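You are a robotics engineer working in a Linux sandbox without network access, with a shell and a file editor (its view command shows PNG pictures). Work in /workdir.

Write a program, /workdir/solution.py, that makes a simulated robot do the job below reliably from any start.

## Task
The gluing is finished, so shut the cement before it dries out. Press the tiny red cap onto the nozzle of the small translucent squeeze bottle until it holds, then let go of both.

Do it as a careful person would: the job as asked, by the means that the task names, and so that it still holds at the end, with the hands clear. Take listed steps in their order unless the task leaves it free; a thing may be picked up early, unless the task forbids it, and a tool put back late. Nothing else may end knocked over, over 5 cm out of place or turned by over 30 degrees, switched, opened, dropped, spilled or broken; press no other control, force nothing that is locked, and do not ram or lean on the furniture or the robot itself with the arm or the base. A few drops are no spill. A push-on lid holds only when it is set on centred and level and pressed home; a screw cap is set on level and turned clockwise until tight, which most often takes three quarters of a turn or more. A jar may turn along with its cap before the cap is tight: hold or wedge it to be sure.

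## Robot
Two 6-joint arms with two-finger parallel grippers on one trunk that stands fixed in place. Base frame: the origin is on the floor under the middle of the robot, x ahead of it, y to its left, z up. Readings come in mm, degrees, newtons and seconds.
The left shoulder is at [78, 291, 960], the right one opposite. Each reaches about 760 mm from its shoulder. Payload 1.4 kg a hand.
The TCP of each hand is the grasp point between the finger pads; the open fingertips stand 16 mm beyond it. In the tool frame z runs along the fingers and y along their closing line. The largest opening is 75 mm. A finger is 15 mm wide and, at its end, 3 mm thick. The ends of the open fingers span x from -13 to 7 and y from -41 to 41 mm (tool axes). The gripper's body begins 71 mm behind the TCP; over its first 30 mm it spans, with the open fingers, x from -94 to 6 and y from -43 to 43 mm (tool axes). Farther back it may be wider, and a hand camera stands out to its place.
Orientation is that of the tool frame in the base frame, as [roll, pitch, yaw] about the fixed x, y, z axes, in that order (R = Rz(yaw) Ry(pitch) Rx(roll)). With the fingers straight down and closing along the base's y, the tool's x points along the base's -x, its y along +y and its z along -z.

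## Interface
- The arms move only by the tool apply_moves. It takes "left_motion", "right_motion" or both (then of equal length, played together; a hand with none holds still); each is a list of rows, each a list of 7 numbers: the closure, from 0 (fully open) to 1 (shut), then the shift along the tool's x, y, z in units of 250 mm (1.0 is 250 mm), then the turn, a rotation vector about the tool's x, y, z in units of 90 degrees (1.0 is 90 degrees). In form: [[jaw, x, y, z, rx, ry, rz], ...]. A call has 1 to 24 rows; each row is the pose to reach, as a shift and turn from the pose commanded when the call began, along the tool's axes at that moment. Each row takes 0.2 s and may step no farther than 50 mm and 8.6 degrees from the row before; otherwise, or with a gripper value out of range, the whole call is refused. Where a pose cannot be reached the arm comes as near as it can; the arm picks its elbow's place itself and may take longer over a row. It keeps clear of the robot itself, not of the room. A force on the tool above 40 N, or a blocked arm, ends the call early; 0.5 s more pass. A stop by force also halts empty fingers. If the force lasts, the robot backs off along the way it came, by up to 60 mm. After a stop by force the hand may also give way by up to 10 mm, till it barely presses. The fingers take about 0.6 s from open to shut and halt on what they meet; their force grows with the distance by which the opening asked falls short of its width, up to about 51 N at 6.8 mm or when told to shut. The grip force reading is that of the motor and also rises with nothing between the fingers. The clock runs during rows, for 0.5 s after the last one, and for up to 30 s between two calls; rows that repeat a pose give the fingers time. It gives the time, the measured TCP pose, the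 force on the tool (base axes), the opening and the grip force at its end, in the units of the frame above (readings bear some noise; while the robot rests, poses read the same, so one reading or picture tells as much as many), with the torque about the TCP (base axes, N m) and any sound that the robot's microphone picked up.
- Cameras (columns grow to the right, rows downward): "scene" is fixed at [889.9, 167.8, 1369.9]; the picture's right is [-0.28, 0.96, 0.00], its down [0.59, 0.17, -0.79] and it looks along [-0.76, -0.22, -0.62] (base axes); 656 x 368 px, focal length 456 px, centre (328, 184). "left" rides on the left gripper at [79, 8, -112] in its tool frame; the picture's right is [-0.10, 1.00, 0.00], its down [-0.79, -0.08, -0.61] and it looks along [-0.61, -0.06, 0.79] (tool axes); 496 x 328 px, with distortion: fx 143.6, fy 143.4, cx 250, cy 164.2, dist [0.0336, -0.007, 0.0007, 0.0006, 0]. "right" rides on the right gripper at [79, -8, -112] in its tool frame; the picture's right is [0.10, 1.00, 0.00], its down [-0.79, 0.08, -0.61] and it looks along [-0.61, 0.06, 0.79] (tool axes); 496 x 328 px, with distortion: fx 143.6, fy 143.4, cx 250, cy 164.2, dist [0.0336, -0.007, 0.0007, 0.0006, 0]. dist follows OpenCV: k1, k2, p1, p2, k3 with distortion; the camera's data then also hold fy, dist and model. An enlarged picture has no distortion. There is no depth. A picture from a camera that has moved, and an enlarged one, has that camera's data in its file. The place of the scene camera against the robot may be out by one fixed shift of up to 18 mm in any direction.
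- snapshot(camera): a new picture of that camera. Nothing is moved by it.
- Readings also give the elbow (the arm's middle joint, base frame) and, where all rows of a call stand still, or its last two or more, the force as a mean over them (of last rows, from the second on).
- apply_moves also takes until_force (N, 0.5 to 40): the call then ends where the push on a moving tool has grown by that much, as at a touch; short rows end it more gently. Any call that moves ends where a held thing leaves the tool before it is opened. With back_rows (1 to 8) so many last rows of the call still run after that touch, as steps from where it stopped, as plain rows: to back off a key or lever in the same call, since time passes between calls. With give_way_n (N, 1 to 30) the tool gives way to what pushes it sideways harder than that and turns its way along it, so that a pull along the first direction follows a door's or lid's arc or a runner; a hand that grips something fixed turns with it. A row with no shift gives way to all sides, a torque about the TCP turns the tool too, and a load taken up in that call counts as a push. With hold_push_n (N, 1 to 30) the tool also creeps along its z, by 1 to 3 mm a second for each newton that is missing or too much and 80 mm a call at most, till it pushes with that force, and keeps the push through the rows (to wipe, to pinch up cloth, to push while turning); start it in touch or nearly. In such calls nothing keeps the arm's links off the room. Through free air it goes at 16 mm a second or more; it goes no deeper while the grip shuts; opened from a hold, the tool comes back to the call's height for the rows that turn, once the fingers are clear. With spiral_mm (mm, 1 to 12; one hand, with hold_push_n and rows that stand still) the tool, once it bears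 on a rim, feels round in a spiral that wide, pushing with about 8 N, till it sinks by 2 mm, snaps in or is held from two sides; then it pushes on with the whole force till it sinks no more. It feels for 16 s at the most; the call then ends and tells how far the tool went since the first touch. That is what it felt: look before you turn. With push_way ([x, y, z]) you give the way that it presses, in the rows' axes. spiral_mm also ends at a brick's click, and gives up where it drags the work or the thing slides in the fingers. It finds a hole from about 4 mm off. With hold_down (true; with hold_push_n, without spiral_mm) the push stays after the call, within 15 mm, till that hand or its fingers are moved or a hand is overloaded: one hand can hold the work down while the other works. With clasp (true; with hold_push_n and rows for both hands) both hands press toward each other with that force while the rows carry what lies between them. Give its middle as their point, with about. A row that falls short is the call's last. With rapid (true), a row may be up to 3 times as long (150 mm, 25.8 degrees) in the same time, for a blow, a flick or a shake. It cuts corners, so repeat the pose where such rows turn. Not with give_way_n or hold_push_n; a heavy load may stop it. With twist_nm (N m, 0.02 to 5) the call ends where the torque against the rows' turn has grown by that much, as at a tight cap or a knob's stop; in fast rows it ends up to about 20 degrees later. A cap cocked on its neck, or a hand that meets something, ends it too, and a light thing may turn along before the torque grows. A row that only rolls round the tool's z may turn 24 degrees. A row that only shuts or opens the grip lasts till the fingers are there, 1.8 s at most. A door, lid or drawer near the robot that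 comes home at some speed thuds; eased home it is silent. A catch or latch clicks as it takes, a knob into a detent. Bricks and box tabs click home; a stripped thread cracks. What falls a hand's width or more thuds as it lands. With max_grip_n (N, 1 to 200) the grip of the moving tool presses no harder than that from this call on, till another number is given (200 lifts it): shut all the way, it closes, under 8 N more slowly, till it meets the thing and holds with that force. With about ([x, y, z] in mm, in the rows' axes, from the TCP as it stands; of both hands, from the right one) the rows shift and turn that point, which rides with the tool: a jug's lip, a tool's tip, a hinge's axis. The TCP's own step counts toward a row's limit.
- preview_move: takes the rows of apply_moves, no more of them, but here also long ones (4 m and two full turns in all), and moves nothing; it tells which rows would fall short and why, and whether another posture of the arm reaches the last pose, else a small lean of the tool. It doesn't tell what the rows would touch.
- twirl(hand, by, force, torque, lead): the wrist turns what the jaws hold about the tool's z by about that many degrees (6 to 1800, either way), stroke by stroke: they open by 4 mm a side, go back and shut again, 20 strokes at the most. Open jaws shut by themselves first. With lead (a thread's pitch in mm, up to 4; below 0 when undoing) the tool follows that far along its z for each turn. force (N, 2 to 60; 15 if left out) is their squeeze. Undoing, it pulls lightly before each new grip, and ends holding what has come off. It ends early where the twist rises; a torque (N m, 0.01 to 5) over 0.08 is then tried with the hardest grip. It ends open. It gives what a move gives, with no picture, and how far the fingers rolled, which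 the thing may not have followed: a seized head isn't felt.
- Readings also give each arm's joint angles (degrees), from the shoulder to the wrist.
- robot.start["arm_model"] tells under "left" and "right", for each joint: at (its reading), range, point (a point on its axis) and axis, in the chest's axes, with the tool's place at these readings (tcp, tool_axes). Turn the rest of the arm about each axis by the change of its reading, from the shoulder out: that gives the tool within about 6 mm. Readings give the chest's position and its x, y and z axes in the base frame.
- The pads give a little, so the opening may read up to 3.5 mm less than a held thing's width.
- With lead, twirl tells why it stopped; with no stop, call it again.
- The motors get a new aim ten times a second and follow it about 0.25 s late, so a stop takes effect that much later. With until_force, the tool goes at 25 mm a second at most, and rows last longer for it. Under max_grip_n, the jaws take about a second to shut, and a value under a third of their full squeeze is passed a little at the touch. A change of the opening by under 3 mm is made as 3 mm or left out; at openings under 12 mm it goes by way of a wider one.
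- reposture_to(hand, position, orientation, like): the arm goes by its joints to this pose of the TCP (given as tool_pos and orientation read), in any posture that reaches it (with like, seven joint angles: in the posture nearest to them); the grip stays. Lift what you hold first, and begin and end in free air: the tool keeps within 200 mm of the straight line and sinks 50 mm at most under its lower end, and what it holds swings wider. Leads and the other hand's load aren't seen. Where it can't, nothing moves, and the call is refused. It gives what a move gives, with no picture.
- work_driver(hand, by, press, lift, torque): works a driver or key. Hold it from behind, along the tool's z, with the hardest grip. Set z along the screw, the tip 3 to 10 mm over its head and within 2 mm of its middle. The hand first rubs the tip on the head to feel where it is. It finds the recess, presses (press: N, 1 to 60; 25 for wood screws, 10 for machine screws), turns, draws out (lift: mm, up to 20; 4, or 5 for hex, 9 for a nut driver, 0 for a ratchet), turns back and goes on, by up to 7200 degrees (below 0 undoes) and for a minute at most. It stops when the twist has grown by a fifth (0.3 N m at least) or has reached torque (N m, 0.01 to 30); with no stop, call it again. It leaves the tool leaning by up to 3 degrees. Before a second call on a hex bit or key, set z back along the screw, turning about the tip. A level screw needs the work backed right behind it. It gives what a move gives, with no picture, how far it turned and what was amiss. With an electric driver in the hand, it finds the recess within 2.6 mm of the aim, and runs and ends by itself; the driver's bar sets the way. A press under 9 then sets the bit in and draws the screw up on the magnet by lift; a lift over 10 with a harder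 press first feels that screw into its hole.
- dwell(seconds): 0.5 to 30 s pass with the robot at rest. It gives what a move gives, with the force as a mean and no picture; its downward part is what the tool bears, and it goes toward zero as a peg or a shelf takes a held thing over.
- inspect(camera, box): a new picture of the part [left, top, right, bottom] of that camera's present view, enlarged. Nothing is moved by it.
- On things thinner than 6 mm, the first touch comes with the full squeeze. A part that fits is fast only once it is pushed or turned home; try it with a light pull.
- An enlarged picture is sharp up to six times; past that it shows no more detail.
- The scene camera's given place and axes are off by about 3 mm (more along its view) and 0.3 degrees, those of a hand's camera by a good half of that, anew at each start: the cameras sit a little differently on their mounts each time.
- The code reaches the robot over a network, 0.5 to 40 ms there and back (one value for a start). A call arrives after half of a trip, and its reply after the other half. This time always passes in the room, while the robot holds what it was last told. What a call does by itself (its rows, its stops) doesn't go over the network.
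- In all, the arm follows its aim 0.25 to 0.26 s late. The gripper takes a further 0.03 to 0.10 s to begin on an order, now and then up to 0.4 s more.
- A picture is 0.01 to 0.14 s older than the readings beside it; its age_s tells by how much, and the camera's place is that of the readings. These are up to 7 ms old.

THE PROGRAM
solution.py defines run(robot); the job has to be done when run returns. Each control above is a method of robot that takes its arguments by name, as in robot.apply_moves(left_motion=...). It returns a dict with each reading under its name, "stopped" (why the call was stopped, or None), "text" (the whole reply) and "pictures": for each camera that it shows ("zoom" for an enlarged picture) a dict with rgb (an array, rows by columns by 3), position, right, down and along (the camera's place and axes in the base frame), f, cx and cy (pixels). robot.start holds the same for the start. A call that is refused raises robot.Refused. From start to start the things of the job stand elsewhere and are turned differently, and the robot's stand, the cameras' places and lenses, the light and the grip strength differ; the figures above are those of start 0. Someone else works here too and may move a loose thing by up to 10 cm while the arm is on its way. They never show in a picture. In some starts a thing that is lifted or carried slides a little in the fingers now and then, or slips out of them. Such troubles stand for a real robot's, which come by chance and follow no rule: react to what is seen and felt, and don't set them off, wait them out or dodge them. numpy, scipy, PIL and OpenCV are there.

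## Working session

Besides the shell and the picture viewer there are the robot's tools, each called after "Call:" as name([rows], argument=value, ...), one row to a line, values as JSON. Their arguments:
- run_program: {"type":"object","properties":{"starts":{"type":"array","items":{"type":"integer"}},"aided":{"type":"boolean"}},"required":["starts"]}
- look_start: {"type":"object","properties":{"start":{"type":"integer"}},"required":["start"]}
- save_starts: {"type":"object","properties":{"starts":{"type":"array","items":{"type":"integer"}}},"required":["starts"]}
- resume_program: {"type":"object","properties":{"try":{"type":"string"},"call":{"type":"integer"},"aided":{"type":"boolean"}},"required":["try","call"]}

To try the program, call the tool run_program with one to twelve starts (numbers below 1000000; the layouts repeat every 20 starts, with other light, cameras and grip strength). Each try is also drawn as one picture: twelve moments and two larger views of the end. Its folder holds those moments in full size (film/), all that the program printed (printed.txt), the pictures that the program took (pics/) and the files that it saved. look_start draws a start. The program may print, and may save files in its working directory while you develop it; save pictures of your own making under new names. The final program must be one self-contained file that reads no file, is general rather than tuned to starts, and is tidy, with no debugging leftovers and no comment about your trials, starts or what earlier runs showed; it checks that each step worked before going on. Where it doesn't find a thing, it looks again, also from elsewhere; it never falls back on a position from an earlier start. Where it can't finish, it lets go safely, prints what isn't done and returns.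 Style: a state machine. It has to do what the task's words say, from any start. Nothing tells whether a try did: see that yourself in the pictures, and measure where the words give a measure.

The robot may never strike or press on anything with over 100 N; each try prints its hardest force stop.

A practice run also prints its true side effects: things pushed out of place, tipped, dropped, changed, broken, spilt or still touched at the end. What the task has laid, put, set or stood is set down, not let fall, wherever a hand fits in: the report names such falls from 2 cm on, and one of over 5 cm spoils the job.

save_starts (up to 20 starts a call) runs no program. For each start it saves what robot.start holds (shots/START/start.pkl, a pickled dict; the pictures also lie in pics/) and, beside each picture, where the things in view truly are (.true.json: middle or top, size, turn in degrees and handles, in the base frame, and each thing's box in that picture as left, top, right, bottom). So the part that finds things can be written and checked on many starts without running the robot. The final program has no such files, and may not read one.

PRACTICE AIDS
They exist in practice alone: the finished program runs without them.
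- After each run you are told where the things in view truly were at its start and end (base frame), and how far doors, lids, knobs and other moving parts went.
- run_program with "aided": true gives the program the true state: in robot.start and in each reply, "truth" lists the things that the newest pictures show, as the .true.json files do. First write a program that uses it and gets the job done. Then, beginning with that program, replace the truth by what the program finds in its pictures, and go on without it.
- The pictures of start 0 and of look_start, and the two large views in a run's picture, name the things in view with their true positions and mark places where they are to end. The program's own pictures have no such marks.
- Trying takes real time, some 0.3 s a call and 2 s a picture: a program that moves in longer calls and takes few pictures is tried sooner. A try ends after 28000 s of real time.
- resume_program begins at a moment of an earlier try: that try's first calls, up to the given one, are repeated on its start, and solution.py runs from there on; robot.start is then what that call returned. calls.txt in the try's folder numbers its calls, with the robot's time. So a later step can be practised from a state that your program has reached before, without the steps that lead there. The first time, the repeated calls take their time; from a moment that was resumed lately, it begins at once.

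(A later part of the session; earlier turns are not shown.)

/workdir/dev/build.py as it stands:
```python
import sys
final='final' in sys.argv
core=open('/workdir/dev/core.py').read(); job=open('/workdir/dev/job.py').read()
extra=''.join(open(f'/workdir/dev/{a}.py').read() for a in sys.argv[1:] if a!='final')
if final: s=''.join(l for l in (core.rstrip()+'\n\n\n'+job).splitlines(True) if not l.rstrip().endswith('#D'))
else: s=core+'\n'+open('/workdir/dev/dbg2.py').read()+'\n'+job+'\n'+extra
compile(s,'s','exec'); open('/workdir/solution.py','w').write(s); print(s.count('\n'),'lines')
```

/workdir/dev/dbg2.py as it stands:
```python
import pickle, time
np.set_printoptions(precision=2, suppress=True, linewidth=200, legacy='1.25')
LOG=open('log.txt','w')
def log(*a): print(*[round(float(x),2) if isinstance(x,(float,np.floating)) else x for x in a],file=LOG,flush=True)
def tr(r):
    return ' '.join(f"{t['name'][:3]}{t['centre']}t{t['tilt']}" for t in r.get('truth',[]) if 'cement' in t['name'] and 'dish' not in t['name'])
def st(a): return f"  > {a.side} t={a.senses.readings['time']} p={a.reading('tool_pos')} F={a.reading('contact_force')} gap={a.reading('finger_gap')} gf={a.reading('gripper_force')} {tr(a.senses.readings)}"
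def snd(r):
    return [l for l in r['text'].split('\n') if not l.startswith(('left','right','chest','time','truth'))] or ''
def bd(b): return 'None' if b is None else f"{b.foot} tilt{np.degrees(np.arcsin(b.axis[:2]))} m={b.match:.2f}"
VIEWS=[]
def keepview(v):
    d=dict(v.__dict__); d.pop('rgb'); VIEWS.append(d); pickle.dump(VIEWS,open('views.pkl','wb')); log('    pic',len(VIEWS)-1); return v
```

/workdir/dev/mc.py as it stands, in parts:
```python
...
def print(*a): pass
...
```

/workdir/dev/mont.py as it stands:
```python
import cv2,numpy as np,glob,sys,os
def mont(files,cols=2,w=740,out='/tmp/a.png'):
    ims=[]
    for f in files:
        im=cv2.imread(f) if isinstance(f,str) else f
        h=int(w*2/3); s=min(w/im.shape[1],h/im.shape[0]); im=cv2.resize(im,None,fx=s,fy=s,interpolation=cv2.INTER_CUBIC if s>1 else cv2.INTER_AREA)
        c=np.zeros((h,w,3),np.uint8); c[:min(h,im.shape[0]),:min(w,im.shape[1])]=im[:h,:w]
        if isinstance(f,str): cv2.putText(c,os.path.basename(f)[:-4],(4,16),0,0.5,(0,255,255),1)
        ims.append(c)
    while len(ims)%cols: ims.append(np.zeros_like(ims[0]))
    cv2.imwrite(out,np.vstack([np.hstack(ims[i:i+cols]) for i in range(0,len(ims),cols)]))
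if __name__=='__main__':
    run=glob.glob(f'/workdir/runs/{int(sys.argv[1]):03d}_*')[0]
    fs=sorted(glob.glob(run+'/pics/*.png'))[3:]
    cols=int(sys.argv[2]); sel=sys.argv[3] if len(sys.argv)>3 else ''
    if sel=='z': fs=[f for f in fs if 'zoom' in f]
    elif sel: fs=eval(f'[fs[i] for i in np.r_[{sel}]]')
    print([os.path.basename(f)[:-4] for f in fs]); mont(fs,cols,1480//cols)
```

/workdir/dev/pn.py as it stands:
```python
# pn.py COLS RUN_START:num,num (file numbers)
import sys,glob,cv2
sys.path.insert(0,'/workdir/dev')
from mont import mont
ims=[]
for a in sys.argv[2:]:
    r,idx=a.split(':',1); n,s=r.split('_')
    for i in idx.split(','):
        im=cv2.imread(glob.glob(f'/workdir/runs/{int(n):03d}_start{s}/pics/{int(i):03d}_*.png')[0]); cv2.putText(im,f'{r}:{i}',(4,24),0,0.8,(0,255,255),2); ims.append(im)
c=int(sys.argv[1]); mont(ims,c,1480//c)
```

Call:
run_program(starts=[720,721,723,724,725,726,727,728,729,731,733,735], aided=true)

```text
start 720: the program ran to its end; ended at 130 s after 85 calls; force stops 0; side effects: none; picture: runs/076_start720/film.png
truly, at the start (base frame, mm): squeeze bottle of plastic cement middle [337.0, 43.0, 791.0], turned 175.0 degrees; square yellow-rimmed tray middle [469.0, 346.0, 760.0], turned -42.0 degrees; red cap of the cement bottle middle [573.0, -49.0, 756.0], turned -45.0 degrees
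truly, at the end (base frame, mm): squeeze bottle of plastic cement middle [338.0, 44.0, 791.0], turned 175.0 degrees; red cap of the cement bottle middle [338.0, 44.0, 834.0], turned -22.0 degrees; square yellow-rimmed tray middle [469.0, 346.0, 760.0], turned -42.0 degrees
Setback in grasp: the cap isn't in the fingers.
The cap is pressed onto the bottle.

start 721: the program ran to its end; ended at 92 s after 61 calls; force stops 0; side effects: none; picture: runs/076_start721/film.png
truly, at the start (base frame, mm): squeeze bottle of plastic cement middle [409.0, -22.0, 791.0], turned 127.0 degrees; red cap of the cement bottle middle [573.0, -49.0, 756.0], turned -45.0 degrees; square yellow-rimmed tray middle [469.0, 346.0, 760.0], turned -42.0 degrees
truly, at the end (base frame, mm): squeeze bottle of plastic cement middle [410.0, -21.0, 791.0], turned 127.0 degrees; square yellow-rimmed tray middle [469.0, 346.0, 760.0], turned -42.0 degrees; red cap of the cement bottle middle [410.0, -21.0, 834.0], turned -35.0 degrees
The cap is pressed onto the bottle.

start 723: the program ran to its end; ended at 105 s after 66 calls; force stops 0; side effects: none; picture: runs/076_start723/film.png
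truly, at the start (base frame, mm): squeeze bottle of plastic cement middle [556.0, 19.0, 791.0], turned 150.0 degrees; square yellow-rimmed tray middle [504.0, 381.0, 760.0], turned -42.0 degrees; red cap of the cement bottle middle [608.0, -14.0, 756.0], turned -45.0 degrees
truly, at the end (base frame, mm): squeeze bottle of plastic cement middle [557.0, 19.0, 791.0], turned 151.0 degrees; square yellow-rimmed tray middle [504.0, 381.0, 760.0], turned -42.0 degrees; red cap of the cement bottle middle [557.0, 19.0, 834.0], turned -77.0 degrees
truly, parts that move: thumb key of the lighter slides from 0 (shut) to 5 (open) mm: -0 at the start, -0 to -0 on the way, -0 at the end
The cap is pressed onto the bottle.

start 724: the program ran to its end; ended at 88 s after 62 calls; force stops 0; side effects: none; picture: runs/076_start724/film.png
truly, at the start (base frame, mm): squeeze bottle of plastic cement middle [342.0, 26.0, 791.0], turned -171.0 degrees; red cap of the cement bottle middle [537.0, -14.0, 756.0], turned -45.0 degrees; square yellow-rimmed tray middle [433.0, 381.0, 760.0], turned -42.0 degrees
truly, at the end (base frame, mm): squeeze bottle of plastic cement middle [342.0, 26.0, 791.0], turned -171.0 degrees; square yellow-rimmed tray middle [433.0, 381.0, 760.0], turned -42.0 degrees; red cap of the cement bottle middle [342.0, 26.0, 834.0], turned -25.0 degrees
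The cap is pressed onto the bottle.

start 725: the program ran to its end; ended at 92 s after 59 calls; force stops 0; side effects: none; picture: runs/076_start725/film.png
truly, at the start (base frame, mm): squeeze bottle of plastic cement middle [368.0, 53.0, 791.0], turned -22.0 degrees; square yellow-rimmed tray middle [469.0, 275.0, 760.0], turned -42.0 degrees
truly, at the end (base frame, mm): squeeze bottle of plastic cement middle [369.0, 53.0, 791.0], turned -23.0 degrees; red cap of the cement bottle middle [369.0, 53.0, 834.0], turned -19.0 degrees; square yellow-rimmed tray middle [469.0, 275.0, 760.0], turned -42.0 degrees; sponge middle [339.0, 622.0, 769.0]; mobile phone middle [612.0, 429.0, 754.0], turned 23.0 degrees
The cap is pressed onto the bottle.

start 726: the program ran to its end; ended at 85 s after 60 calls; force stops 0; side effects: none; picture: runs/076_start726/film.png
truly, at the start (base frame, mm): squeeze bottle of plastic cement middle [414.0, -19.0, 791.0], turned -83.0 degrees; square yellow-rimmed tray middle [433.0, 310.0, 760.0], turned -42.0 degrees; small moulding middle [630.0, 111.0, 752.0], turned 5.0 degrees
truly, at the end (base frame, mm): squeeze bottle of plastic cement middle [414.0, -19.0, 791.0], turned -83.0 degrees; square yellow-rimmed tray middle [433.0, 310.0, 760.0], turned -42.0 degrees; red cap of the cement bottle middle [414.0, -19.0, 834.0], turned -33.0 degrees; sponge middle [304.0, 658.0, 769.0]; mobile phone middle [577.0, 464.0, 754.0], turned 23.0 degrees
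The cap is pressed onto the bottle.

start 727: the program ran to its end; ended at 136 s after 88 calls; force stops 0; side effects: none; picture: runs/076_start727/film.png
truly, at the start (base frame, mm): squeeze bottle of plastic cement middle [419.0, 18.0, 791.0], turned 110.0 degrees; red cap of the cement bottle middle [573.0, 21.0, 756.0], turned -45.0 degrees; square yellow-rimmed tray middle [469.0, 417.0, 760.0], turned -42.0 degrees
truly, at the end (base frame, mm): squeeze bottle of plastic cement middle [420.0, 18.0, 791.0], turned 110.0 degrees; square yellow-rimmed tray middle [469.0, 417.0, 760.0], turned -42.0 degrees; red cap of the cement bottle middle [420.0, 18.0, 834.0], turned -37.0 degrees
Setback in align: the cap doesn't show from the side.
The cap is pressed onto the bottle.

start 728: the program ran to its end; ended at 391 s after 256 calls; force stops 0; side effects: none; picture: runs/076_start728/film.png
truly, at the start (base frame, mm): squeeze bottle of plastic cement middle [639.0, 30.0, 791.0], turned 175.0 degrees; square yellow-rimmed tray middle [540.0, 346.0, 760.0], turned -42.0 degrees; red cap of the cement bottle middle [643.0, -49.0, 756.0], turned -45.0 degrees
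truly, at the end (base frame, mm): squeeze bottle of plastic cement middle [639.0, 29.0, 791.0], turned 175.0 degrees; square yellow-rimmed tray middle [540.0, 346.0, 760.0], turned -42.0 degrees
truly, parts that move: thumb key of the lighter slides from 0 (shut) to 5 (open) mm: -0 at the start, -0 to -0 on the way, -0 at the end
Setback in insert: the cap didn't slide onto the nozzle.
Setback in insert: the cap didn't slide onto the nozzle.
Setback in insert: the cap didn't slide onto the nozzle.
The cap is pressed onto the bottle.

start 729: the program ran to its end; ended at 125 s after 98 calls; force stops 0; side effects: glue cap tipped; picture: runs/076_start729/film.png
truly, at the start (base frame, mm): squeeze bottle of plastic cement middle [613.0, 101.0, 791.0], turned 117.0 degrees; square yellow-rimmed tray middle [504.0, 311.0, 760.0], turned -42.0 degrees; red cap of the cement bottle middle [608.0, -85.0, 756.0], turned -45.0 degrees
truly, at the end (base frame, mm): squeeze bottle of plastic cement middle [613.0, 101.0, 791.0], turned 117.0 degrees; square yellow-rimmed tray middle [504.0, 311.0, 760.0], turned -42.0 degrees; sponge middle [375.0, 658.0, 769.0]
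Setback in align: the left arm stopped short.
No grasp is left that would bring the cap to the nozzle.
Not done: the cap isn't pressed onto the bottle.

start 731: the program ran to its end; ended at 743 s after 416 calls; force stops 0; side effects: glue cap tipped; peg was pushed out of place; picture: runs/076_start731/film.png
truly, at the start (base frame, mm): squeeze bottle of plastic cement middle [384.0, -9.0, 791.0], turned 61.0 degrees; square yellow-rimmed tray middle [433.0, 310.0, 760.0], turned -42.0 degrees
truly, at the end (base frame, mm): squeeze bottle of plastic cement middle [384.0, -9.0, 791.0], turned 61.0 degrees; square yellow-rimmed tray middle [433.0, 310.0, 760.0], turned -42.0 degrees; sponge middle [304.0, 658.0, 769.0]; mobile phone middle [577.0, 464.0, 754.0], turned 23.0 degrees
Setback in grasp: the cap isn't in the fingers.
Setback in grasp: the hand has no room at the cap as it lies.
Setback in grasp: the hand has no room at the cap as it lies.
Setback in grasp: the cap rests otherwise than it seemed.
Setback in approach: the cap rests otherwise than it seemed.
Setback in grasp: the cap isn't where it was.
Setback in grasp: the hand has no room at the cap as it lies.
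Setback in grasp: the hand has no room at the cap as it lies.
Setback in grasp: a pose is out of the right arm's reach.
Setback in grasp: the hand has no room at the cap as it lies.
Setback in grasp: the hand has no room at the cap as it lies.
Setback in grasp: the cap isn't where it was.
Setback in grasp: the hand has no room at the cap as it lies.
Setback in grasp: the hand has no room at the cap as it lies.
Setback in grasp: the cap isn't where it was.
Setback in grasp: the hand has no room at the cap as it lies.
Setback in grasp: the hand has no room at the cap as it lies.
Setback in grasp: the cap isn't where it was.
Setback in grasp: the hand has no room at the cap as it lies.
Setback in grasp: the hand has no room at the cap as it lies.
Not done: the cap isn't pressed onto the bottle.

start 733: the program ran to its end; ended at 137 s after 91 calls; force stops 0; side effects: none; picture: runs/076_start733/film.png
truly, at the start (base frame, mm): squeeze bottle of plastic cement middle [513.0, -103.0, 791.0], turned -153.0 degrees; red cap of the cement bottle middle [573.0, -120.0, 756.0], turned -45.0 degrees; square yellow-rimmed tray middle [469.0, 275.0, 760.0], turned -42.0 degrees
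truly, at the end (base frame, mm): squeeze bottle of plastic cement middle [514.0, -103.0, 791.0], turned -153.0 degrees; square yellow-rimmed tray middle [469.0, 275.0, 760.0], turned -42.0 degrees; red cap of the cement bottle middle [514.0, -103.0, 834.0], turned -23.0 degrees; sponge middle [339.0, 622.0, 769.0]; mobile phone middle [612.0, 429.0, 754.0], turned 23.0 degrees
Setback in grasp: the cap isn't in the fingers.
The cap is pressed onto the bottle.

start 735: the program ran to its end; ended at 126 s after 84 calls; force stops 0; side effects: none; picture: runs/076_start735/film.png
truly, at the start (base frame, mm): squeeze bottle of plastic cement middle [530.0, -102.0, 791.0], turned 80.0 degrees; square yellow-rimmed tray middle [504.0, 311.0, 760.0], turned -42.0 degrees; red cap of the cement bottle middle [608.0, -85.0, 756.0], turned -45.0 degrees
truly, at the end (base frame, mm): squeeze bottle of plastic cement middle [532.0, -101.0, 791.0], turned 80.0 degrees; square yellow-rimmed tray middle [504.0, 311.0, 760.0], turned -42.0 degrees; red cap of the cement bottle middle [532.0, -101.0, 834.0], turned -53.0 degrees; sponge middle [375.0, 658.0, 769.0]
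Setback in grasp: the cap isn't in the fingers.
The cap is pressed onto the bottle.
```

```bash
cd /workdir; for s in 720 721 723 724 725 726 727 728 729 731 733 735; do echo == $s; grep -E "^(POOR|PINCH|hold)" runs/076_start$s/log.txt | head -4 | cut -c1-150; done; echo; grep -E "^(STATE|SETBACK|plan|survey|POOR|PINCH|hold)|left the|   cap " runs/076_start729/log.txt | cut -c1-250 | tail -22
```

```text
== 720
POOR 8.0 [ 1.5  1.5 10.1]
PINCH 0 0.0 39.8
PINCH 0 7.6 6.0
hold [ 7.94 -0.08 17.37] [-0.44 -1.29 -0.3 ] 2.39 [567.84 -44.22 770.68] tilt[-0.78 -1.13] m=0.75
== 721
POOR 5.07 [-0.5 -0.2  2.1]
PINCH 0 6.5 6.4
hold [ 7.2  -0.31 19.04] [ 0.32 -0.27  0.6 ] 0.46 [566.15 -51.05 764.1 ] tilt[0.35 0.98] m=0.69
hold [ 7.12 -0.27 19.21] [-0.09  0.04  0.16] 0.07 [400.05 -23.2  876.4 ] tilt[0.45 0.64] m=0.72
== 723
POOR 7.13 [-1.4 -0.5  2.3]
PINCH 0 6.8 7.1
hold [10.12 -0.16 17.95] [ 0.97 -0.56  0.96] 0.75 [607.09 -15.32 755.42] tilt[ 3.54 -1.98] m=0.75
hold [10.44  0.25 18.17] [0.32 0.41 0.22] 4.1 [535.78   8.41 872.9 ] tilt[ 3.34 -2.63] m=0.63
== 724
POOR 5.24 [-1.5 -0.5  4.2]
PINCH 0 6.2 7.0
hold [10.16  0.29 19.18] [2.45 1.56 2.02] 5.25 [527.95 -11.84 766.86] tilt[ 2.91 -5.14] m=0.68
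hold [10.08  0.32 19.35] [-0.09  0.04  0.17] 0.15 [331.32  26.66 875.39] tilt[0.61 0.04] m=0.66
== 725
POOR 6.35 [0.2 0.2 6.7]
PINCH 0 5.8 8.0
hold [12.76 -0.57 21.03] [ 4.29 -0.41  3.9 ] 1.7 [ 563.51 -122.4   761.9 ] tilt[-0.13 -0.63] m=0.86
hold [12.56 -0.55 21.46] [-0.2   0.02  0.43] 0.79 [368.86  51.22 869.73] tilt[0.25 0.86] m=0.91
== 726
POOR 5.42 [-0.7 -1.1  6.1]
PINCH 0 6.1 6.6
hold [11.64 -0.7  21.58] [ 3.9  -1.12  3.44] 1.68 [532.95 -87.19 762.69] tilt[-1.28  2.64] m=0.77
hold [11.5  -0.63 21.75] [-0.14  0.07  0.17] 0.26 [408.05 -28.56 871.46] tilt[0.53 0.48] m=0.71
== 727
POOR 5.64 [ 1.1 -0.1  4.7]
PINCH 0 6.5 6.7
hold [10.51 -0.02 20.46] [3.23 0.22 2.35] 1.2 [571.57  12.78 751.1 ] tilt[2.28 2.46] m=0.79
hold [12.1  -0.01 21.66] [1.59 0.01 1.2 ] 0.17 [397.82   4.01 871.13] tilt[0.57 0.35] m=0.90
== 728
POOR 7.35 [0.  0.1 6.5]
PINCH 0 6.2 5.9
hold [13.23  0.26 21.1 ] [ 3.93 -0.12  3.18] 1.82 [641.09 -46.65 768.79] tilt[-1.6  -0.12] m=0.81
hold [13.26  0.35 21.02] [ 0.02  0.09 -0.08] 0.45 [640.18  24.69 887.68] tilt[-6.03 -3.91] m=0.66
== 729
POOR 6.81 [-0.7  1.1  4.4]
PINCH 0 6.1 6.3
hold [11.41  0.74 19.  ] [2.18 0.65 2.08] 1.81 [598.72 -85.46 766.42] tilt[-1.69  3.18] m=0.72
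hold [11.27  0.68 19.19] [-0.14 -0.07  0.19] 0.39 [588.71 103.68 870.56] tilt[0.99 0.19] m=0.66
== 731
POOR 6.81 [-0.5 -0.7  7.5]
PINCH 0 0.0 42.6
== 733
POOR 7.17 [-1.8 -0.5  6.4]
PINCH 0 0.0 43.8
PINCH 0 7.4 7.2
hold [ 7.03 -0.19 16.99] [-0.23 -0.35 -0.21] 0.86 [ 566.33 -127.01  759.12] tilt[ 6.03 -0.79] m=0.79
== 735
POOR 6.4 [1.7 0.3 8.4]
PINCH 0 0.0 43.2
PINCH 0 7.2 7.0
hold [ 8.04 -0.29 17.84] [-0.06 -0.62  0.02] 1.36 [603.74 -92.09 755.06] tilt[2.5  2.61] m=0.79

   cap right [414.13 327.56 751.64] tilt[-58.06  31.53] m=0.31
   cap right [438.53 282.47 760.51] tilt[-32.48  54.96] m=0.35
   cap right [479.93 254.88 757.13] tilt[-58.47  31.06] m=0.30
   cap right [473.44 258.48 757.97] tilt[-58.15  31.49] m=0.30
   cap right [485.44 238.17 761.77] tilt[-33.23  52.78] m=0.31
   cap right [429.96 291.66 760.59] tilt[-58.71  30.66] m=0.29
   cap right [423.82 286.45 764.7 ] tilt[ 55.85 -31.49] m=0.32
   cap right [440.81 272.18 764.11] tilt[-32.16  54.87] m=0.28
survey None [599.57 102.99 750.  ] tilt[0. 0.] m=0.89
survey None [599.57 102.99 750.  ] tilt[0. 0.] m=0.89
survey None [599.57 102.99 750.  ] tilt[0. 0.] m=0.89
survey None [599.57 102.99 750.  ] tilt[0. 0.] m=0.89
survey None [599.57 102.99 750.  ] tilt[0. 0.] m=0.89
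survey None [599.57 102.99 750.  ] tilt[0. 0.] m=0.89
   cap left [620.83 122.1  825.67] tilt[82.39  0.9 ] m=0.54
   cap left [626.62 106.28 866.59] tilt[0.34 2.97] m=0.42
   cap left [634.08 109.34 861.53] tilt[-56.95  32.09] m=0.46
   cap left [806.37 109.66 753.03] tilt[-57.97 -31.27] m=1.00
survey [806.37 109.66 754.7 ] tilt[-57.77 -31.2 ] m=1.00 [599.57 102.99 750.  ] tilt[0. 0.] m=0.89
STATE plan
STATE give_up
STATE retire
```

```bash
cd /workdir; grep -E "^(SETBACK|plan|survey|POOR|PINCH|hold)|left the|   cap |thud" runs/076_start731/log.txt | cut -c1-220 | sed -n '8,100p'; grep -o "red\[[^]]*\]t[0-9]*" runs/076_start731/log.txt | uniq -c
```

```text
   cap right [540.93 -90.54 745.21] tilt[0.9 2.7] m=0.99
POOR 6.81 [-0.5 -0.7  7.5]
PINCH 0 0.0 42.6
SETBACK the cap isn't in the fingers 
survey None [391.2   -0.66 750.  ] tilt[0. 0.] m=0.91
survey None [391.2   -0.66 750.  ] tilt[0. 0.] m=0.91
   cap right [375.58  37.76 826.68] tilt[ 36.12 -53.88] m=0.35
   cap right [667.12 -22.7  740.4 ] tilt[27.05 61.16] m=0.84
survey [667.12 -22.7  754.7 ] tilt[27.2  61.68] m=0.84 [391.2   -0.66 750.  ] tilt[0. 0.] m=0.91
plan [ 30.89   1.   -27.44  52.  ]
   cap left [680.58 -34.6  771.3 ] tilt[28.15 60.13] m=0.84
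   cap left [680.54 -41.45 770.73] tilt[24.27 64.73] m=0.75
SETBACK the hand has no room at the cap as it lies 
survey [680.54 -41.45 754.7 ] tilt[24.24 64.55] m=0.75 [391.2   -0.68 750.  ] tilt[0. 0.] m=0.92
plan [40.97  0.   50.55 52.  ]
   cap right [683.29 -32.52 748.2 ] tilt[27.06 61.83] m=0.93
   cap right [685.14 -26.3  749.38] tilt[27.18 61.43] m=0.79
SETBACK the hand has no room at the cap as it lies 
survey [685.14 -26.3  754.7 ] tilt[27.24 61.64] m=0.79 [391.18  -0.71 750.  ] tilt[0. 0.] m=0.91
plan [47.64  0.   47.52 52.  ]
   cap right [683.82 -32.76 748.63] tilt[27.63 61.11] m=0.94
   cap right [685.7  -28.91 748.89] tilt[27.12 61.62] m=0.76
   cap right [677.79 -34.99 751.14] tilt[49.1  39.69] m=0.61
SETBACK the cap rests otherwise than it seemed 
survey [677.79 -34.99 754.7 ] tilt[49.26 39.8 ] m=0.61 [391.17  -0.67 750.  ] tilt[0. 0.] m=0.93
plan [33.51  0.   40.19 52.  ]
   cap right [682.67 -33.56 746.83] tilt[27.22 61.57] m=0.92
SETBACK the cap rests otherwise than it seemed 
survey [682.67 -33.56 754.7 ] tilt[27.24 61.64] m=0.92 [391.22  -0.69 750.  ] tilt[0. 0.] m=0.92
plan [56.13  0.   47.52 52.  ]
   cap right [682.93 -33.04 748.13] tilt[27.16 61.67] m=0.89
   cap right [683.9  -26.25 748.93] tilt[27.37 61.39] m=0.75
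   cap right [686.42 -27.59 748.79] tilt[28.42 60.58] m=0.63
   cap right [692.19 -17.01 747.86] tilt[59.07 30.4 ] m=0.39
   cap right [724.31 -32.84 755.11] tilt[27.99 61.97] m=0.48
SETBACK the cap isn't where it was 
survey None [391.25  -0.68 750.  ] tilt[0. 0.] m=0.92
survey None [391.25  -0.68 750.  ] tilt[0. 0.] m=0.92
   cap right [383.08  29.43 824.95] tilt[-30.54  57.71] m=0.31
   cap right [664.88 -23.63 741.8 ] tilt[26.93 61.07] m=0.81
survey [664.88 -23.63 754.7 ] tilt[27.12 61.75] m=0.81 [391.25  -0.68 750.  ] tilt[0. 0.] m=0.92
plan [ 35.57   1.   -27.36  52.  ]
   cap left [681.07 -35.21 770.68] tilt[28.54 59.94] m=0.85
   cap left [682.55 -42.1  770.57] tilt[24.84 64.17] m=0.77
SETBACK the hand has no room at the cap as it lies 
survey [682.55 -42.1  754.7 ] tilt[24.8  64.01] m=0.77 [391.17  -0.68 750.  ] tilt[0. 0.] m=0.90
plan [61.25  0.   49.98 52.  ]
   cap right [682.9  -33.35 748.21] tilt[27.04 61.71] m=0.93
   cap right [685.14 -26.05 748.85] tilt[27.46 61.17] m=0.74
SETBACK the hand has no room at the cap as it lies 
survey [685.14 -26.05 754.7 ] tilt[27.51 61.37] m=0.74 [391.21  -0.68 750.  ] tilt[0. 0.] m=0.91
plan [67.55  0.   47.24 52.  ]
   cap right [684.27 -32.84 748.48] tilt[27.23 61.66] m=0.91
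   cap right [686.42 -29.05 749.01] tilt[27.52 61.17] m=0.79
   cap right [687.69 -25.62 748.69] tilt[28.49 60.59] m=0.61
SETBACK a pose is out of the right arm's reach 
survey None [391.19  -0.65 750.  ] tilt[0. 0.] m=0.92
survey None [391.19  -0.65 750.  ] tilt[0. 0.] m=0.92
   cap right [378.44  49.27 814.47] tilt[ 66.27 -23.67] m=0.31
   cap right [665.04 -22.93 741.29] tilt[27.3  60.88] m=0.83
survey [665.04 -22.93 754.7 ] tilt[27.46 61.43] m=0.83 [391.19  -0.65 750.  ] tilt[0. 0.] m=0.92
plan [ 40.54   1.   -27.7   52.  ]
   cap left [677.91 -32.77 773.56] tilt[27.03 61.74] m=0.83
   cap left [677.43 -39.69 769.69] tilt[24.57 64.41] m=0.77
SETBACK the hand has no room at the cap as it lies 
survey [677.43 -39.69 754.7 ] tilt[24.54 64.26] m=0.77 [391.17  -0.67 750.  ] tilt[0. 0.] m=0.92
plan [77.73  0.   50.25 52.  ]
   cap right [683.41 -32.5  748.07] tilt[27.16 61.66] m=0.93
   cap right [685.21 -25.56 748.97] tilt[27.35 61.26] m=0.77
SETBACK the hand has no room at the cap as it lies 
survey [685.21 -25.56 754.7 ] tilt[27.41 61.47] m=0.77 [391.18  -0.64 750.  ] tilt[0. 0.] m=0.91
plan [87.66  0.   47.34 52.  ]
   cap right [684.14 -32.9  748.2 ] tilt[27.08 61.9 ] m=0.88
   cap right [685.97 -28.22 748.51] tilt[27.24 61.42] m=0.76
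   cap right [688.59 -24.2  748.3 ] tilt[30.97 58.53] m=0.59
   cap right [732.88 -32.06 760.53] tilt[-28.89  61.1 ] m=0.47
SETBACK the cap isn't where it was 
survey None [391.16  -0.67 750.  ] tilt[0. 0.] m=0.92
survey None [391.16  -0.67 750.  ] tilt[0. 0.] m=0.92
   cap right [379.45  50.52 813.56] tilt[ 64.67 -25.3 ] m=0.31
   cap right [664.41 -23.99 742.45] tilt[27.09 60.85] m=0.81
survey [664.41 -23.99 754.7 ] tilt[27.3  61.59] m=0.81 [391.16  -0.67 750.  ] tilt[0. 0.] m=0.92
plan [ 45.53   1.   -27.54  52.  ]
   cap left [679.88 -33.68 771.75] tilt[27.26 61.27] m=0.85
   cap left [680.68 -39.36 770.15] tilt[24.41 64.63] m=0.76
SETBACK the hand has no room at the cap as it lies 
survey [680.68 -39.36 754.7 ] tilt[24.37 64.43] m=0.76 [391.21  -0.67 750.  ] tilt[0. 0.] m=0.90
plan [89.55  0.   50.42 52.  ]
   cap right [683.65 -32.37 747.65] tilt[27.09 61.77] m=0.93
   cap right [685.49 -25.86 749.1 ] tilt[27.28 61.25] m=0.80
SETBACK the hand has no room at the cap as it lies 
survey [685.49 -25.86 754.7 ] tilt[27.36 61.52] m=0.80 [391.2   -0.67 750.  ] tilt[0. 0.] m=0.93
plan [97.84  0.   47.4  52.  ]
      6 red[537.0, -85.0, 756.0]t0
     99 red[680.0, -18.0, 754.0]t96
```

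View /workdir/runs/076_start731/film.png

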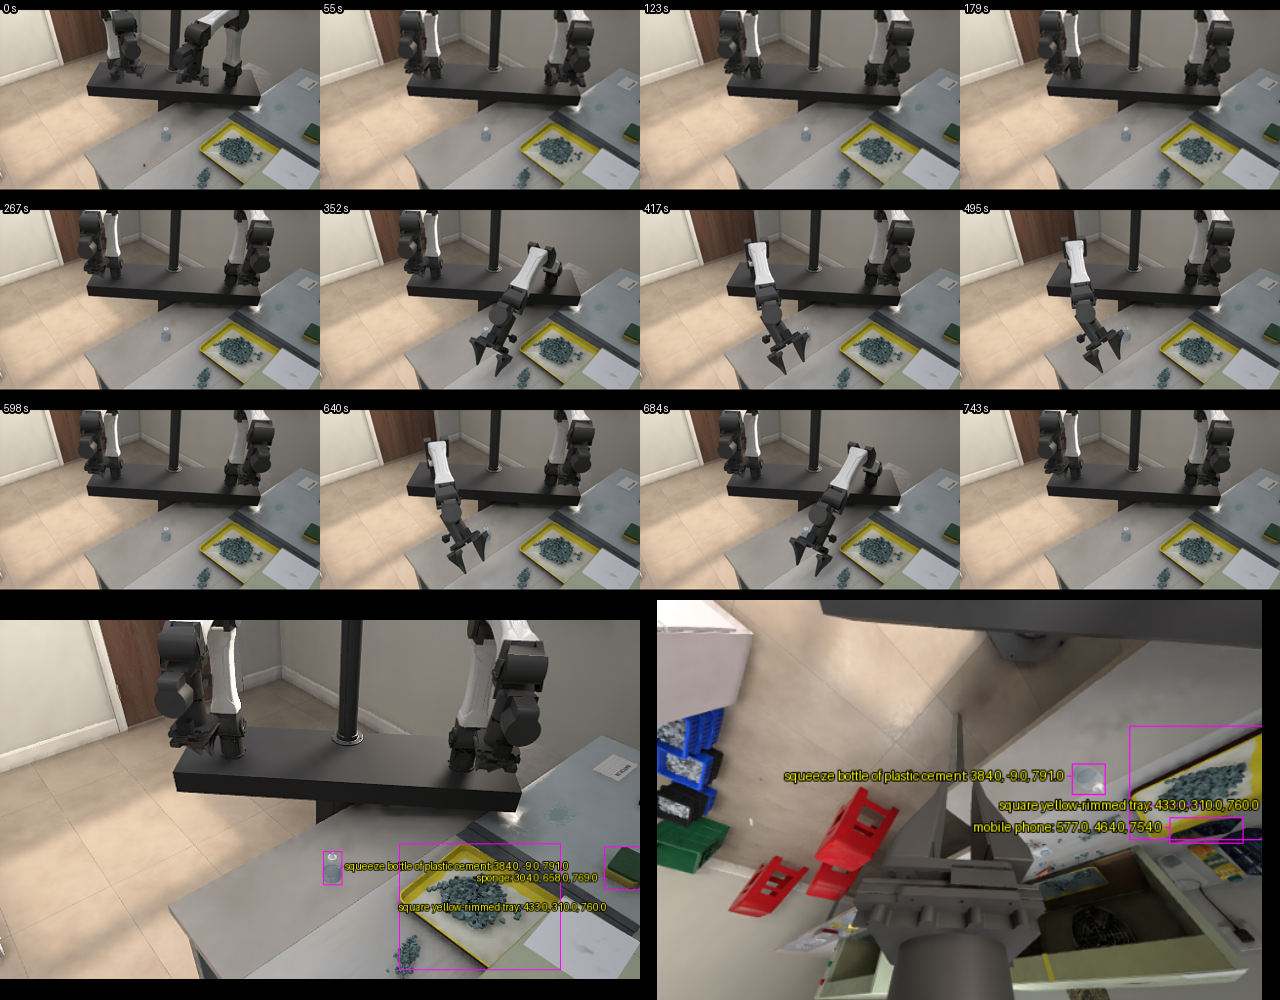

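```bash
cd /workdir; grep -nE "pic |   cap |SETBACK|STATE" runs/076_start731/log.txt | sed -n '55,100p' | cut -c1-120; python3 - <<'E'
import glob
fs=sorted(f for f in glob.glob('runs/076_start731/pics/*.png') if not f.split('/')[-1].startswith('000'))
print([(i,f.split('/')[-1][:3]) for i,f in enumerate(fs)][20:60])
E
```

```text
114:STATE recover
115:STATE release
118:STATE verify
119:STATE survey
123:    pic 31
124:    pic 32
128:STATE plan
130:STATE approach
133:    pic 33
134:   cap right [683.29 -32.52 748.2 ] tilt[27.06 61.83] m=0.93
135:    pic 34
136:    pic 35
139:STATE grasp
143:    pic 36
144:   cap right [685.14 -26.3  749.38] tilt[27.18 61.43] m=0.79
145:SETBACK the hand has no room at the cap as it lies 
146:STATE recover
147:STATE release
150:STATE verify
151:STATE survey
155:    pic 37
156:    pic 38
160:STATE plan
162:STATE approach
165:    pic 39
166:   cap right [683.82 -32.76 748.63] tilt[27.63 61.11] m=0.94
167:    pic 40
168:    pic 41
171:STATE grasp
174:    pic 42
175:   cap right [685.7  -28.91 748.89] tilt[27.12 61.62] m=0.76
178:    pic 43
179:   cap right [677.79 -34.99 751.14] tilt[49.1  39.69] m=0.61
180:SETBACK the cap rests otherwise than it seemed 
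181:STATE recover
182:STATE release
185:STATE verify
186:STATE survey
190:    pic 44
191:    pic 45
195:STATE plan
197:STATE approach
200:    pic 46
201:   cap right [682.67 -33.56 746.83] tilt[27.22 61.57] m=0.92
202:SETBACK the cap rests otherwise than it seemed 
203:STATE recover
[(20, '046'), (21, '047'), (22, '048'), (23, '049'), (24, '053'), (25, '056'), (26, '057'), (27, '058'), (28, '059'), (29, '060'), (30, '067'), (31, '075'), (32, '076'), (33, '080'), (34, '081'), (35, '082'), (36, '087'), (37, '095'), (38, '096'), (39, '100'), (40, '101'), (41, '102'), (42, '106'), (43, '108'), (44, '115'), (45, '116'), (46, '120'), (47, '125'), (48, '126'), (49, '130'), (50, '131'), (51, '132'), (52, '135'), (53, '138'), (54, '140'), (55, '147'), (56, '148'), (57, '149'), (58, '150'), (59, '152')]
```

```bash
cd /workdir; python3 dev/pn.py 3 76_731:100,106,108,135,138,140
```

```text
(no output)
```

View /tmp/a.png

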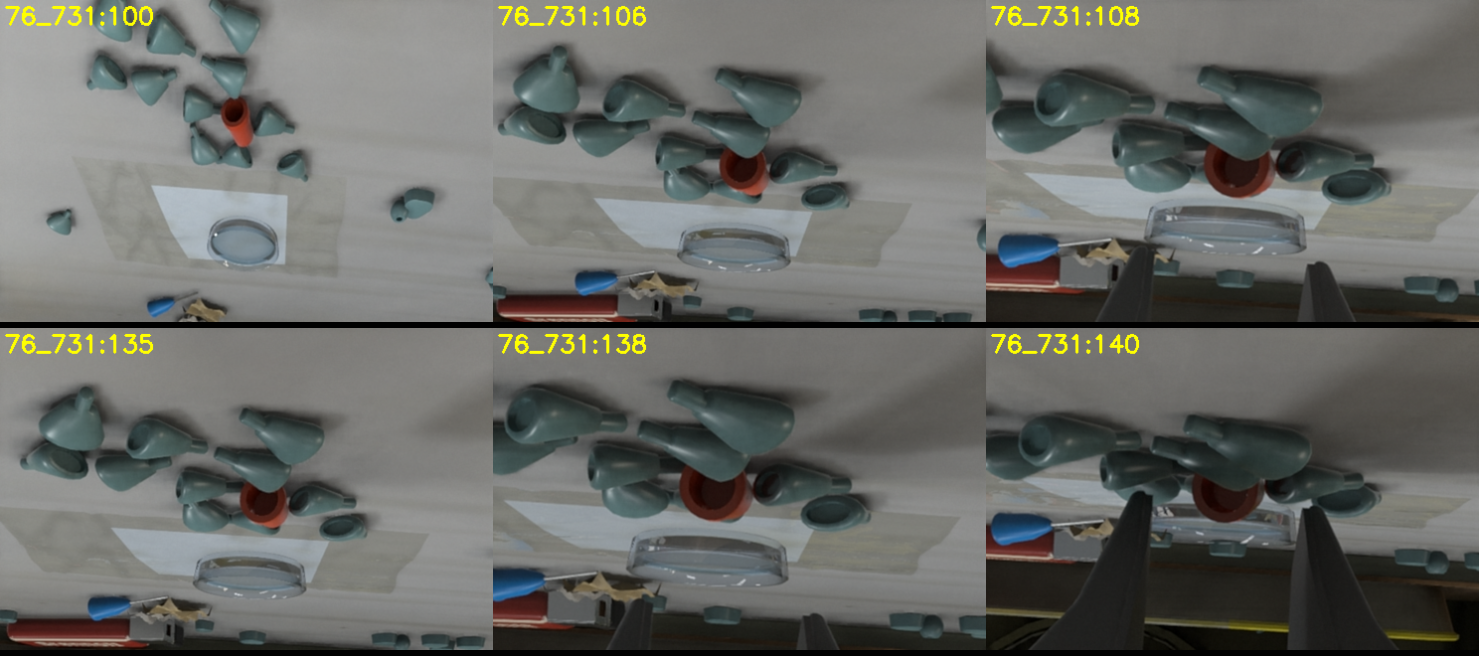

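```bash
cd /workdir; python3 dev/build.py final; cp solution.py dev/final_v16.py; cp dev/core.py dev/core_v16.py; cp dev/job.py dev/job_v16.py; grep -nE "#D|[^.]log\(|pickle|open\(|truth|keepview" solution.py; awk 'length>120' solution.py | wc -l; python3 -m pyflakes solution.py 2>&1 | head; python3 -c "import ast;ast.parse(open('solution.py').read())"; grep -n "#" solution.py | cut -c1-150; sed -n '140,305p' solution.py
```

```text
1315 lines
0
python3.13: No module named pyflakes
21:WORK_AREA = np.array([500.0, 0.0, TABLE_Z])  # the middle of what is searched
22:RIM_HEIGHT = 20.0   # of the tray
23:LIGHT_GRIP = 4.0    # for carrying: a harder grip would shoot the tapered cap away if it slipped
24:FIRM_GRIP = 14.0    # for pressing
25:FREE_HEIGHT = 7.0   # so much of a held cap shows below the fingers
26:HOVER = 5.0         # how high the cap's mouth is lined up over the nozzle
27:SEAT_DEPTH = 4.8    # how far the nozzle reaches into a cap that is home
30:# Profiles of the two round things: (radius, height) in mm, from the foot up.
35:LYING_SLOPE, LYING_HEIGHT = 0.128, 4.7  # how a cap on its side slopes, and how high its mouth is then
37:# The arm: joint stiffness (N m / rad), and a detour (degrees) that brings every joint in from one side.
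44:# The hand in the tool's axes: the outline of an open finger, the fingertip's two corners, and
45:# balls (x, y, z, radius) that cover the nearly shut fingers, the body, the camera's strut and the camera.
806:        self.cap = self.bottle = None       # where they rest
807:        self.first_place = None             # where the cap was first found
808:        self.tray = None                    # its outline
809:        self.heading = self.lean = None     # how the worker takes the cap
810:        self.held = None                    # the cap in the worker's tool axes
811:        self.seen = self.watched = None     # the bottle as the worker's and the watcher's camera place it
812:        self.hover = None                   # the worker's joint angles over the nozzle, while the cap is down on it
813:        self.height = None                  # how high the cap hovers over the nozzle
814:        self.patience = 0                   # how many more setbacks the present hold is worth
818:    # Finding the things.
890:    # Picking up the cap.
915:            # Only the outermost leans leave the hand enough turn to right the cap. Other grasps lay it better.
924:        # The arm sags more than it reads, so it may have to reach higher and farther than the nozzle.
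925:        # A grasp that can't reach the nozzle still serves to bring the cap nearer to the other arm.
1050:    # Bringing it over the nozzle.
1178:    # Pressing it on.
1242:    # Getting over a setback.
    def shows(self, pixels, margin=0):
        return ((pixels >= margin) & (pixels <= self.size - 1 - margin)).all(-1)

    def redness(self):
        return np.log((self.rgb[..., 0] + 10) / (self.rgb[..., 1] + 10))

    def blueness(self):
        return np.log((self.rgb[..., 2] + 15) / (self.rgb[..., 0] + 15))

    def brightness(self):
        return np.log(self.rgb[..., :2].mean(-1) + 10)


def sample(image, pixels):
    """The image's values at any array of pixels."""
    count = pixels.size // 2
    grid = np.resize(pixels.astype(np.float32), (count // 1024 + 1, 1024, 2))
    values = cv2.remap(image, grid, None, cv2.INTER_LINEAR, borderMode=cv2.BORDER_REPLICATE)
    return values.reshape(-1, *image.shape[2:])[:count].reshape(pixels.shape[:-1] + image.shape[2:])


class Camera:
    """The scene camera, or the one that rides on an arm."""

    def __init__(self, robot, name, arm=None):
        self.robot, self.name, self.arm = robot, name, arm
        self.first = robot.start["pictures"][name]
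        self.position = np.array(self.first["position"], float)
        self.axes = np.array([self.first[k] for k in ("right", "down", "along")], float)
        if arm:
            p, R = arm.pose()
            self.position, self.axes = R.T @ (self.position - p), self.axes @ R

    def view(self, picture):
        if self.arm is None:
            return View(picture, self.position, self.axes)
        p, R = self.arm.pose()
        return View(picture, p + R @ self.position, self.axes @ R.T)

    def look(self):
        self.last = self.view(self.robot.snapshot(camera=self.name)["pictures"][self.name])
        return self.last

    def zoom(self, point, span):
        """An enlarged view, about span mm high, around point; None if the camera doesn't face it."""
        whole = self.view(self.first)
        pixel = whole.project(point)
        if whole.depth(point) < 20 or not whole.shows(pixel, -8):
            return None
        height = span * whole.f[0] * np.linalg.norm(point - whole.position) / whole.depth(point) ** 2
        box = np.round(whole.size * np.clip(height / whole.size[1], 1 / 8, 1)).astype(int)
        corner = np.clip(np.round(pixel - box / 2).astype(int), 0, whole.size - box)
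        reply = self.robot.inspect(camera=self.name, box=[int(v) for v in (*corner, *(corner + box))])
        self.last = self.view(reply["pictures"]["zoom"])
        return self.last


def outline(profile, foot, axis, eye, step):
    """Silhouette of a round body as seen from eye: points, their normals and their heights."""
    to_eye = eye - foot
    eye_z = to_eye @ axis
    eye_r = max(np.linalg.norm(to_eye - eye_z * axis), 1e-6)
    ex = (to_eye - eye_z * axis) / eye_r
    ey = np.cross(axis, ex)
    edges = np.diff(profile, axis=0)
    slope = np.arctan2(-edges[:, 0], edges[:, 1])
    rows = []
    for i, edge in enumerate(edges):
        if abs(np.cos(slope[i])) > 1e-3:
            n = max(1, int(np.linalg.norm(edge) / step))
            r, z = (profile[i] + ((np.arange(n) + 0.5) / n)[:, None] * edge).T
            cosine = (r + np.tan(slope[i]) * (z - eye_z)) / eye_r
            for side in (1, -1):
                phi = side * np.arccos(np.clip(cosine, -1, 1))
                rows.append(np.c_[r, z, phi, np.full(n, slope[i])][abs(cosine) < 1])
        if i + 1 < len(edges) and slope[i + 1] > slope[i]:
            r, z = profile[i + 1]
            n = max(8, int(2 * np.pi * r / step))
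            phi = ((np.arange(n) + 0.5) / n * 2 - 1) * np.pi
            tilt = np.arctan((eye_r * np.cos(phi) - r) / (z - eye_z + 1e-9))
            rows.append(np.c_[np.full(n, r), np.full(n, z), phi, tilt][(tilt > slope[i]) & (tilt < slope[i + 1])])
    r, z, phi, tilt = np.vstack(rows).T
    outward = np.cos(phi)[:, None] * ex + np.sin(phi)[:, None] * ey
    points = foot + r[:, None] * outward + z[:, None] * axis
    normals = np.cos(tilt)[:, None] * outward + np.sin(tilt)[:, None] * axis
    reach = 2.2 * profile[:, 0].max() + 0.5 * profile[-1, 1]
    along = np.linspace(-reach, reach, 61)[None, :, None] * unit(points - eye)[:, None]
    probe = (points + normals * 0.01 * profile[:, 0].max() - foot)[:, None] + along
    probe_z = probe @ axis
    probe_r = np.sqrt(np.maximum((probe ** 2).sum(-1) - probe_z ** 2, 0))
    free = ~(probe_r < np.interp(probe_z, profile[1:-1, 1], profile[1:-1, 0], left=0, right=0)).any(1)
    return points[free], normals[free], z[free]


class Body:
    """Pose of a round body, with the share of its silhouette that a picture confirmed."""

    def __init__(self, profile, foot, axis=UP, match=0.0):
        self.profile, self.foot, self.axis, self.match = profile, np.array(foot, float), unit(axis), match

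    @property
    def top(self):
        return self.foot + self.axis * self.profile[-1, 1]

    @property
    def middle(self):
        return (self.foot + self.top) / 2

    def moved(self, shift, rotation=np.eye(3)):
        return Body(self.profile, rotation @ self.foot + shift, rotation @ self.axis, self.match)

    def shifted(self, view, pixels, match):
        """The body moved across the view by so many pixels."""
        shift = view.at_depth(view.project(self.middle) + pixels, self.middle) - self.middle
        return Body(self.profile, self.foot + shift, self.axis, match)

    def outline(self, view, spacing=2.0):
        points, normals, heights = outline(self.profile, self.foot, self.axis, view.position,
                                           spacing / view.scale(self.middle))
        return points, normals, heights, view.project(points), unit((normals @ view.axes.T)[:, :2])


def fit_silhouette(view, body, edge_strength, floor, widths, roll_sd=0.1, pitch_sd=0.1, range_sd=10.0,
                   below=np.inf, pin=None):
    """Moves body till its silhouette lies on the picture's edges, searching widths (pixels) in turn.

    The sd's tell how far it may roll in the picture, pitch toward the camera (radians) and shift along the sight (mm).
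    Only the part below that height counts, and the body's top is held to the pixel pin."""
    start = body
    for width in widths:
        points, normals, heights, pixels, across = body.outline(view)
        use = view.shows(pixels, 3) & (heights < below)
        if use.sum() < 12:
            return Body(body.profile, body.foot, body.axis)
        points, normals, heights, pixels, across = (a[use] for a in (points, normals, heights, pixels, across))
        steps = np.arange(-width - 3, width + 3.01, 0.5)
        strength = edge_strength(pixels[:, None] + steps[None, :, None] * across[:, None], heights)[:, 4:-4]
        steps = steps[4:-4]
        best = (strength * (1 - 0.3 * (steps / (width + 1)) ** 2))[:, 1:-1].argmax(1) + 1
        before, peak, after = (strength[np.arange(len(best)), best + k] for k in (-1, 0, 1))
        offset = steps[best] + 0.25 * np.clip((before - after) / np.minimum(before - 2 * peak + after, -1e-9), -1, 1)
        gain = view.scale(points) / np.linalg.norm((normals @ view.axes.T)[:, :2], axis=1)
        pivot = body.middle
        rows = np.c_[normals, np.cross(points - pivot, normals)] * gain[:, None]
        sight = unit(pivot - view.position)
        aside = unit(np.cross(body.axis, sight))
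        turns = np.array([np.cross(aside, body.axis) / roll_sd, aside / pitch_sd, body.axis * 100])
        prior = np.vstack([np.r_[sight, 0, 0, 0] / range_sd, np.c_[np.zeros((3, 3)), turns]])
        wanted = np.r_[(start.middle - pivot) @ sight / range_sd, turns @ np.cross(body.axis, start.axis)]
        if pin is not None:
            ways = np.cross(view.ray(pin), view.axes[:2])
            firm = 4 * view.scale(body.top)
            prior = np.vstack([prior, np.c_[ways, np.cross(body.top - pivot, ways)] * firm])
            wanted = np.r_[wanted, ways @ (view.position - body.top) * firm]
        found, change = peak > floor, np.zeros(6)
        for spread in (0.6 * width, 0.3 * width, 0.2 * width):
            weight = found / (1 + ((offset - rows @ change) / max(spread, 0.5)) ** 2) ** 2
            change = np.linalg.solve(rows.T @ (rows * weight[:, None]) + prior.T @ prior + 1e-3 * np.eye(6),
                                     rows.T @ (weight * offset) + prior.T @ wanted)
        match = np.mean(found & (abs(offset - rows @ change) < 1.2))
        axis = turn(change[3:]) @ body.axis
        body = Body(body.profile, pivot + change[:3] - axis * body.profile[-1, 1] / 2, axis, match)
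    return body


def fit_cap(view, cap, widths=(8, 5, 3, 2, 2), shaded=False, **options):
```

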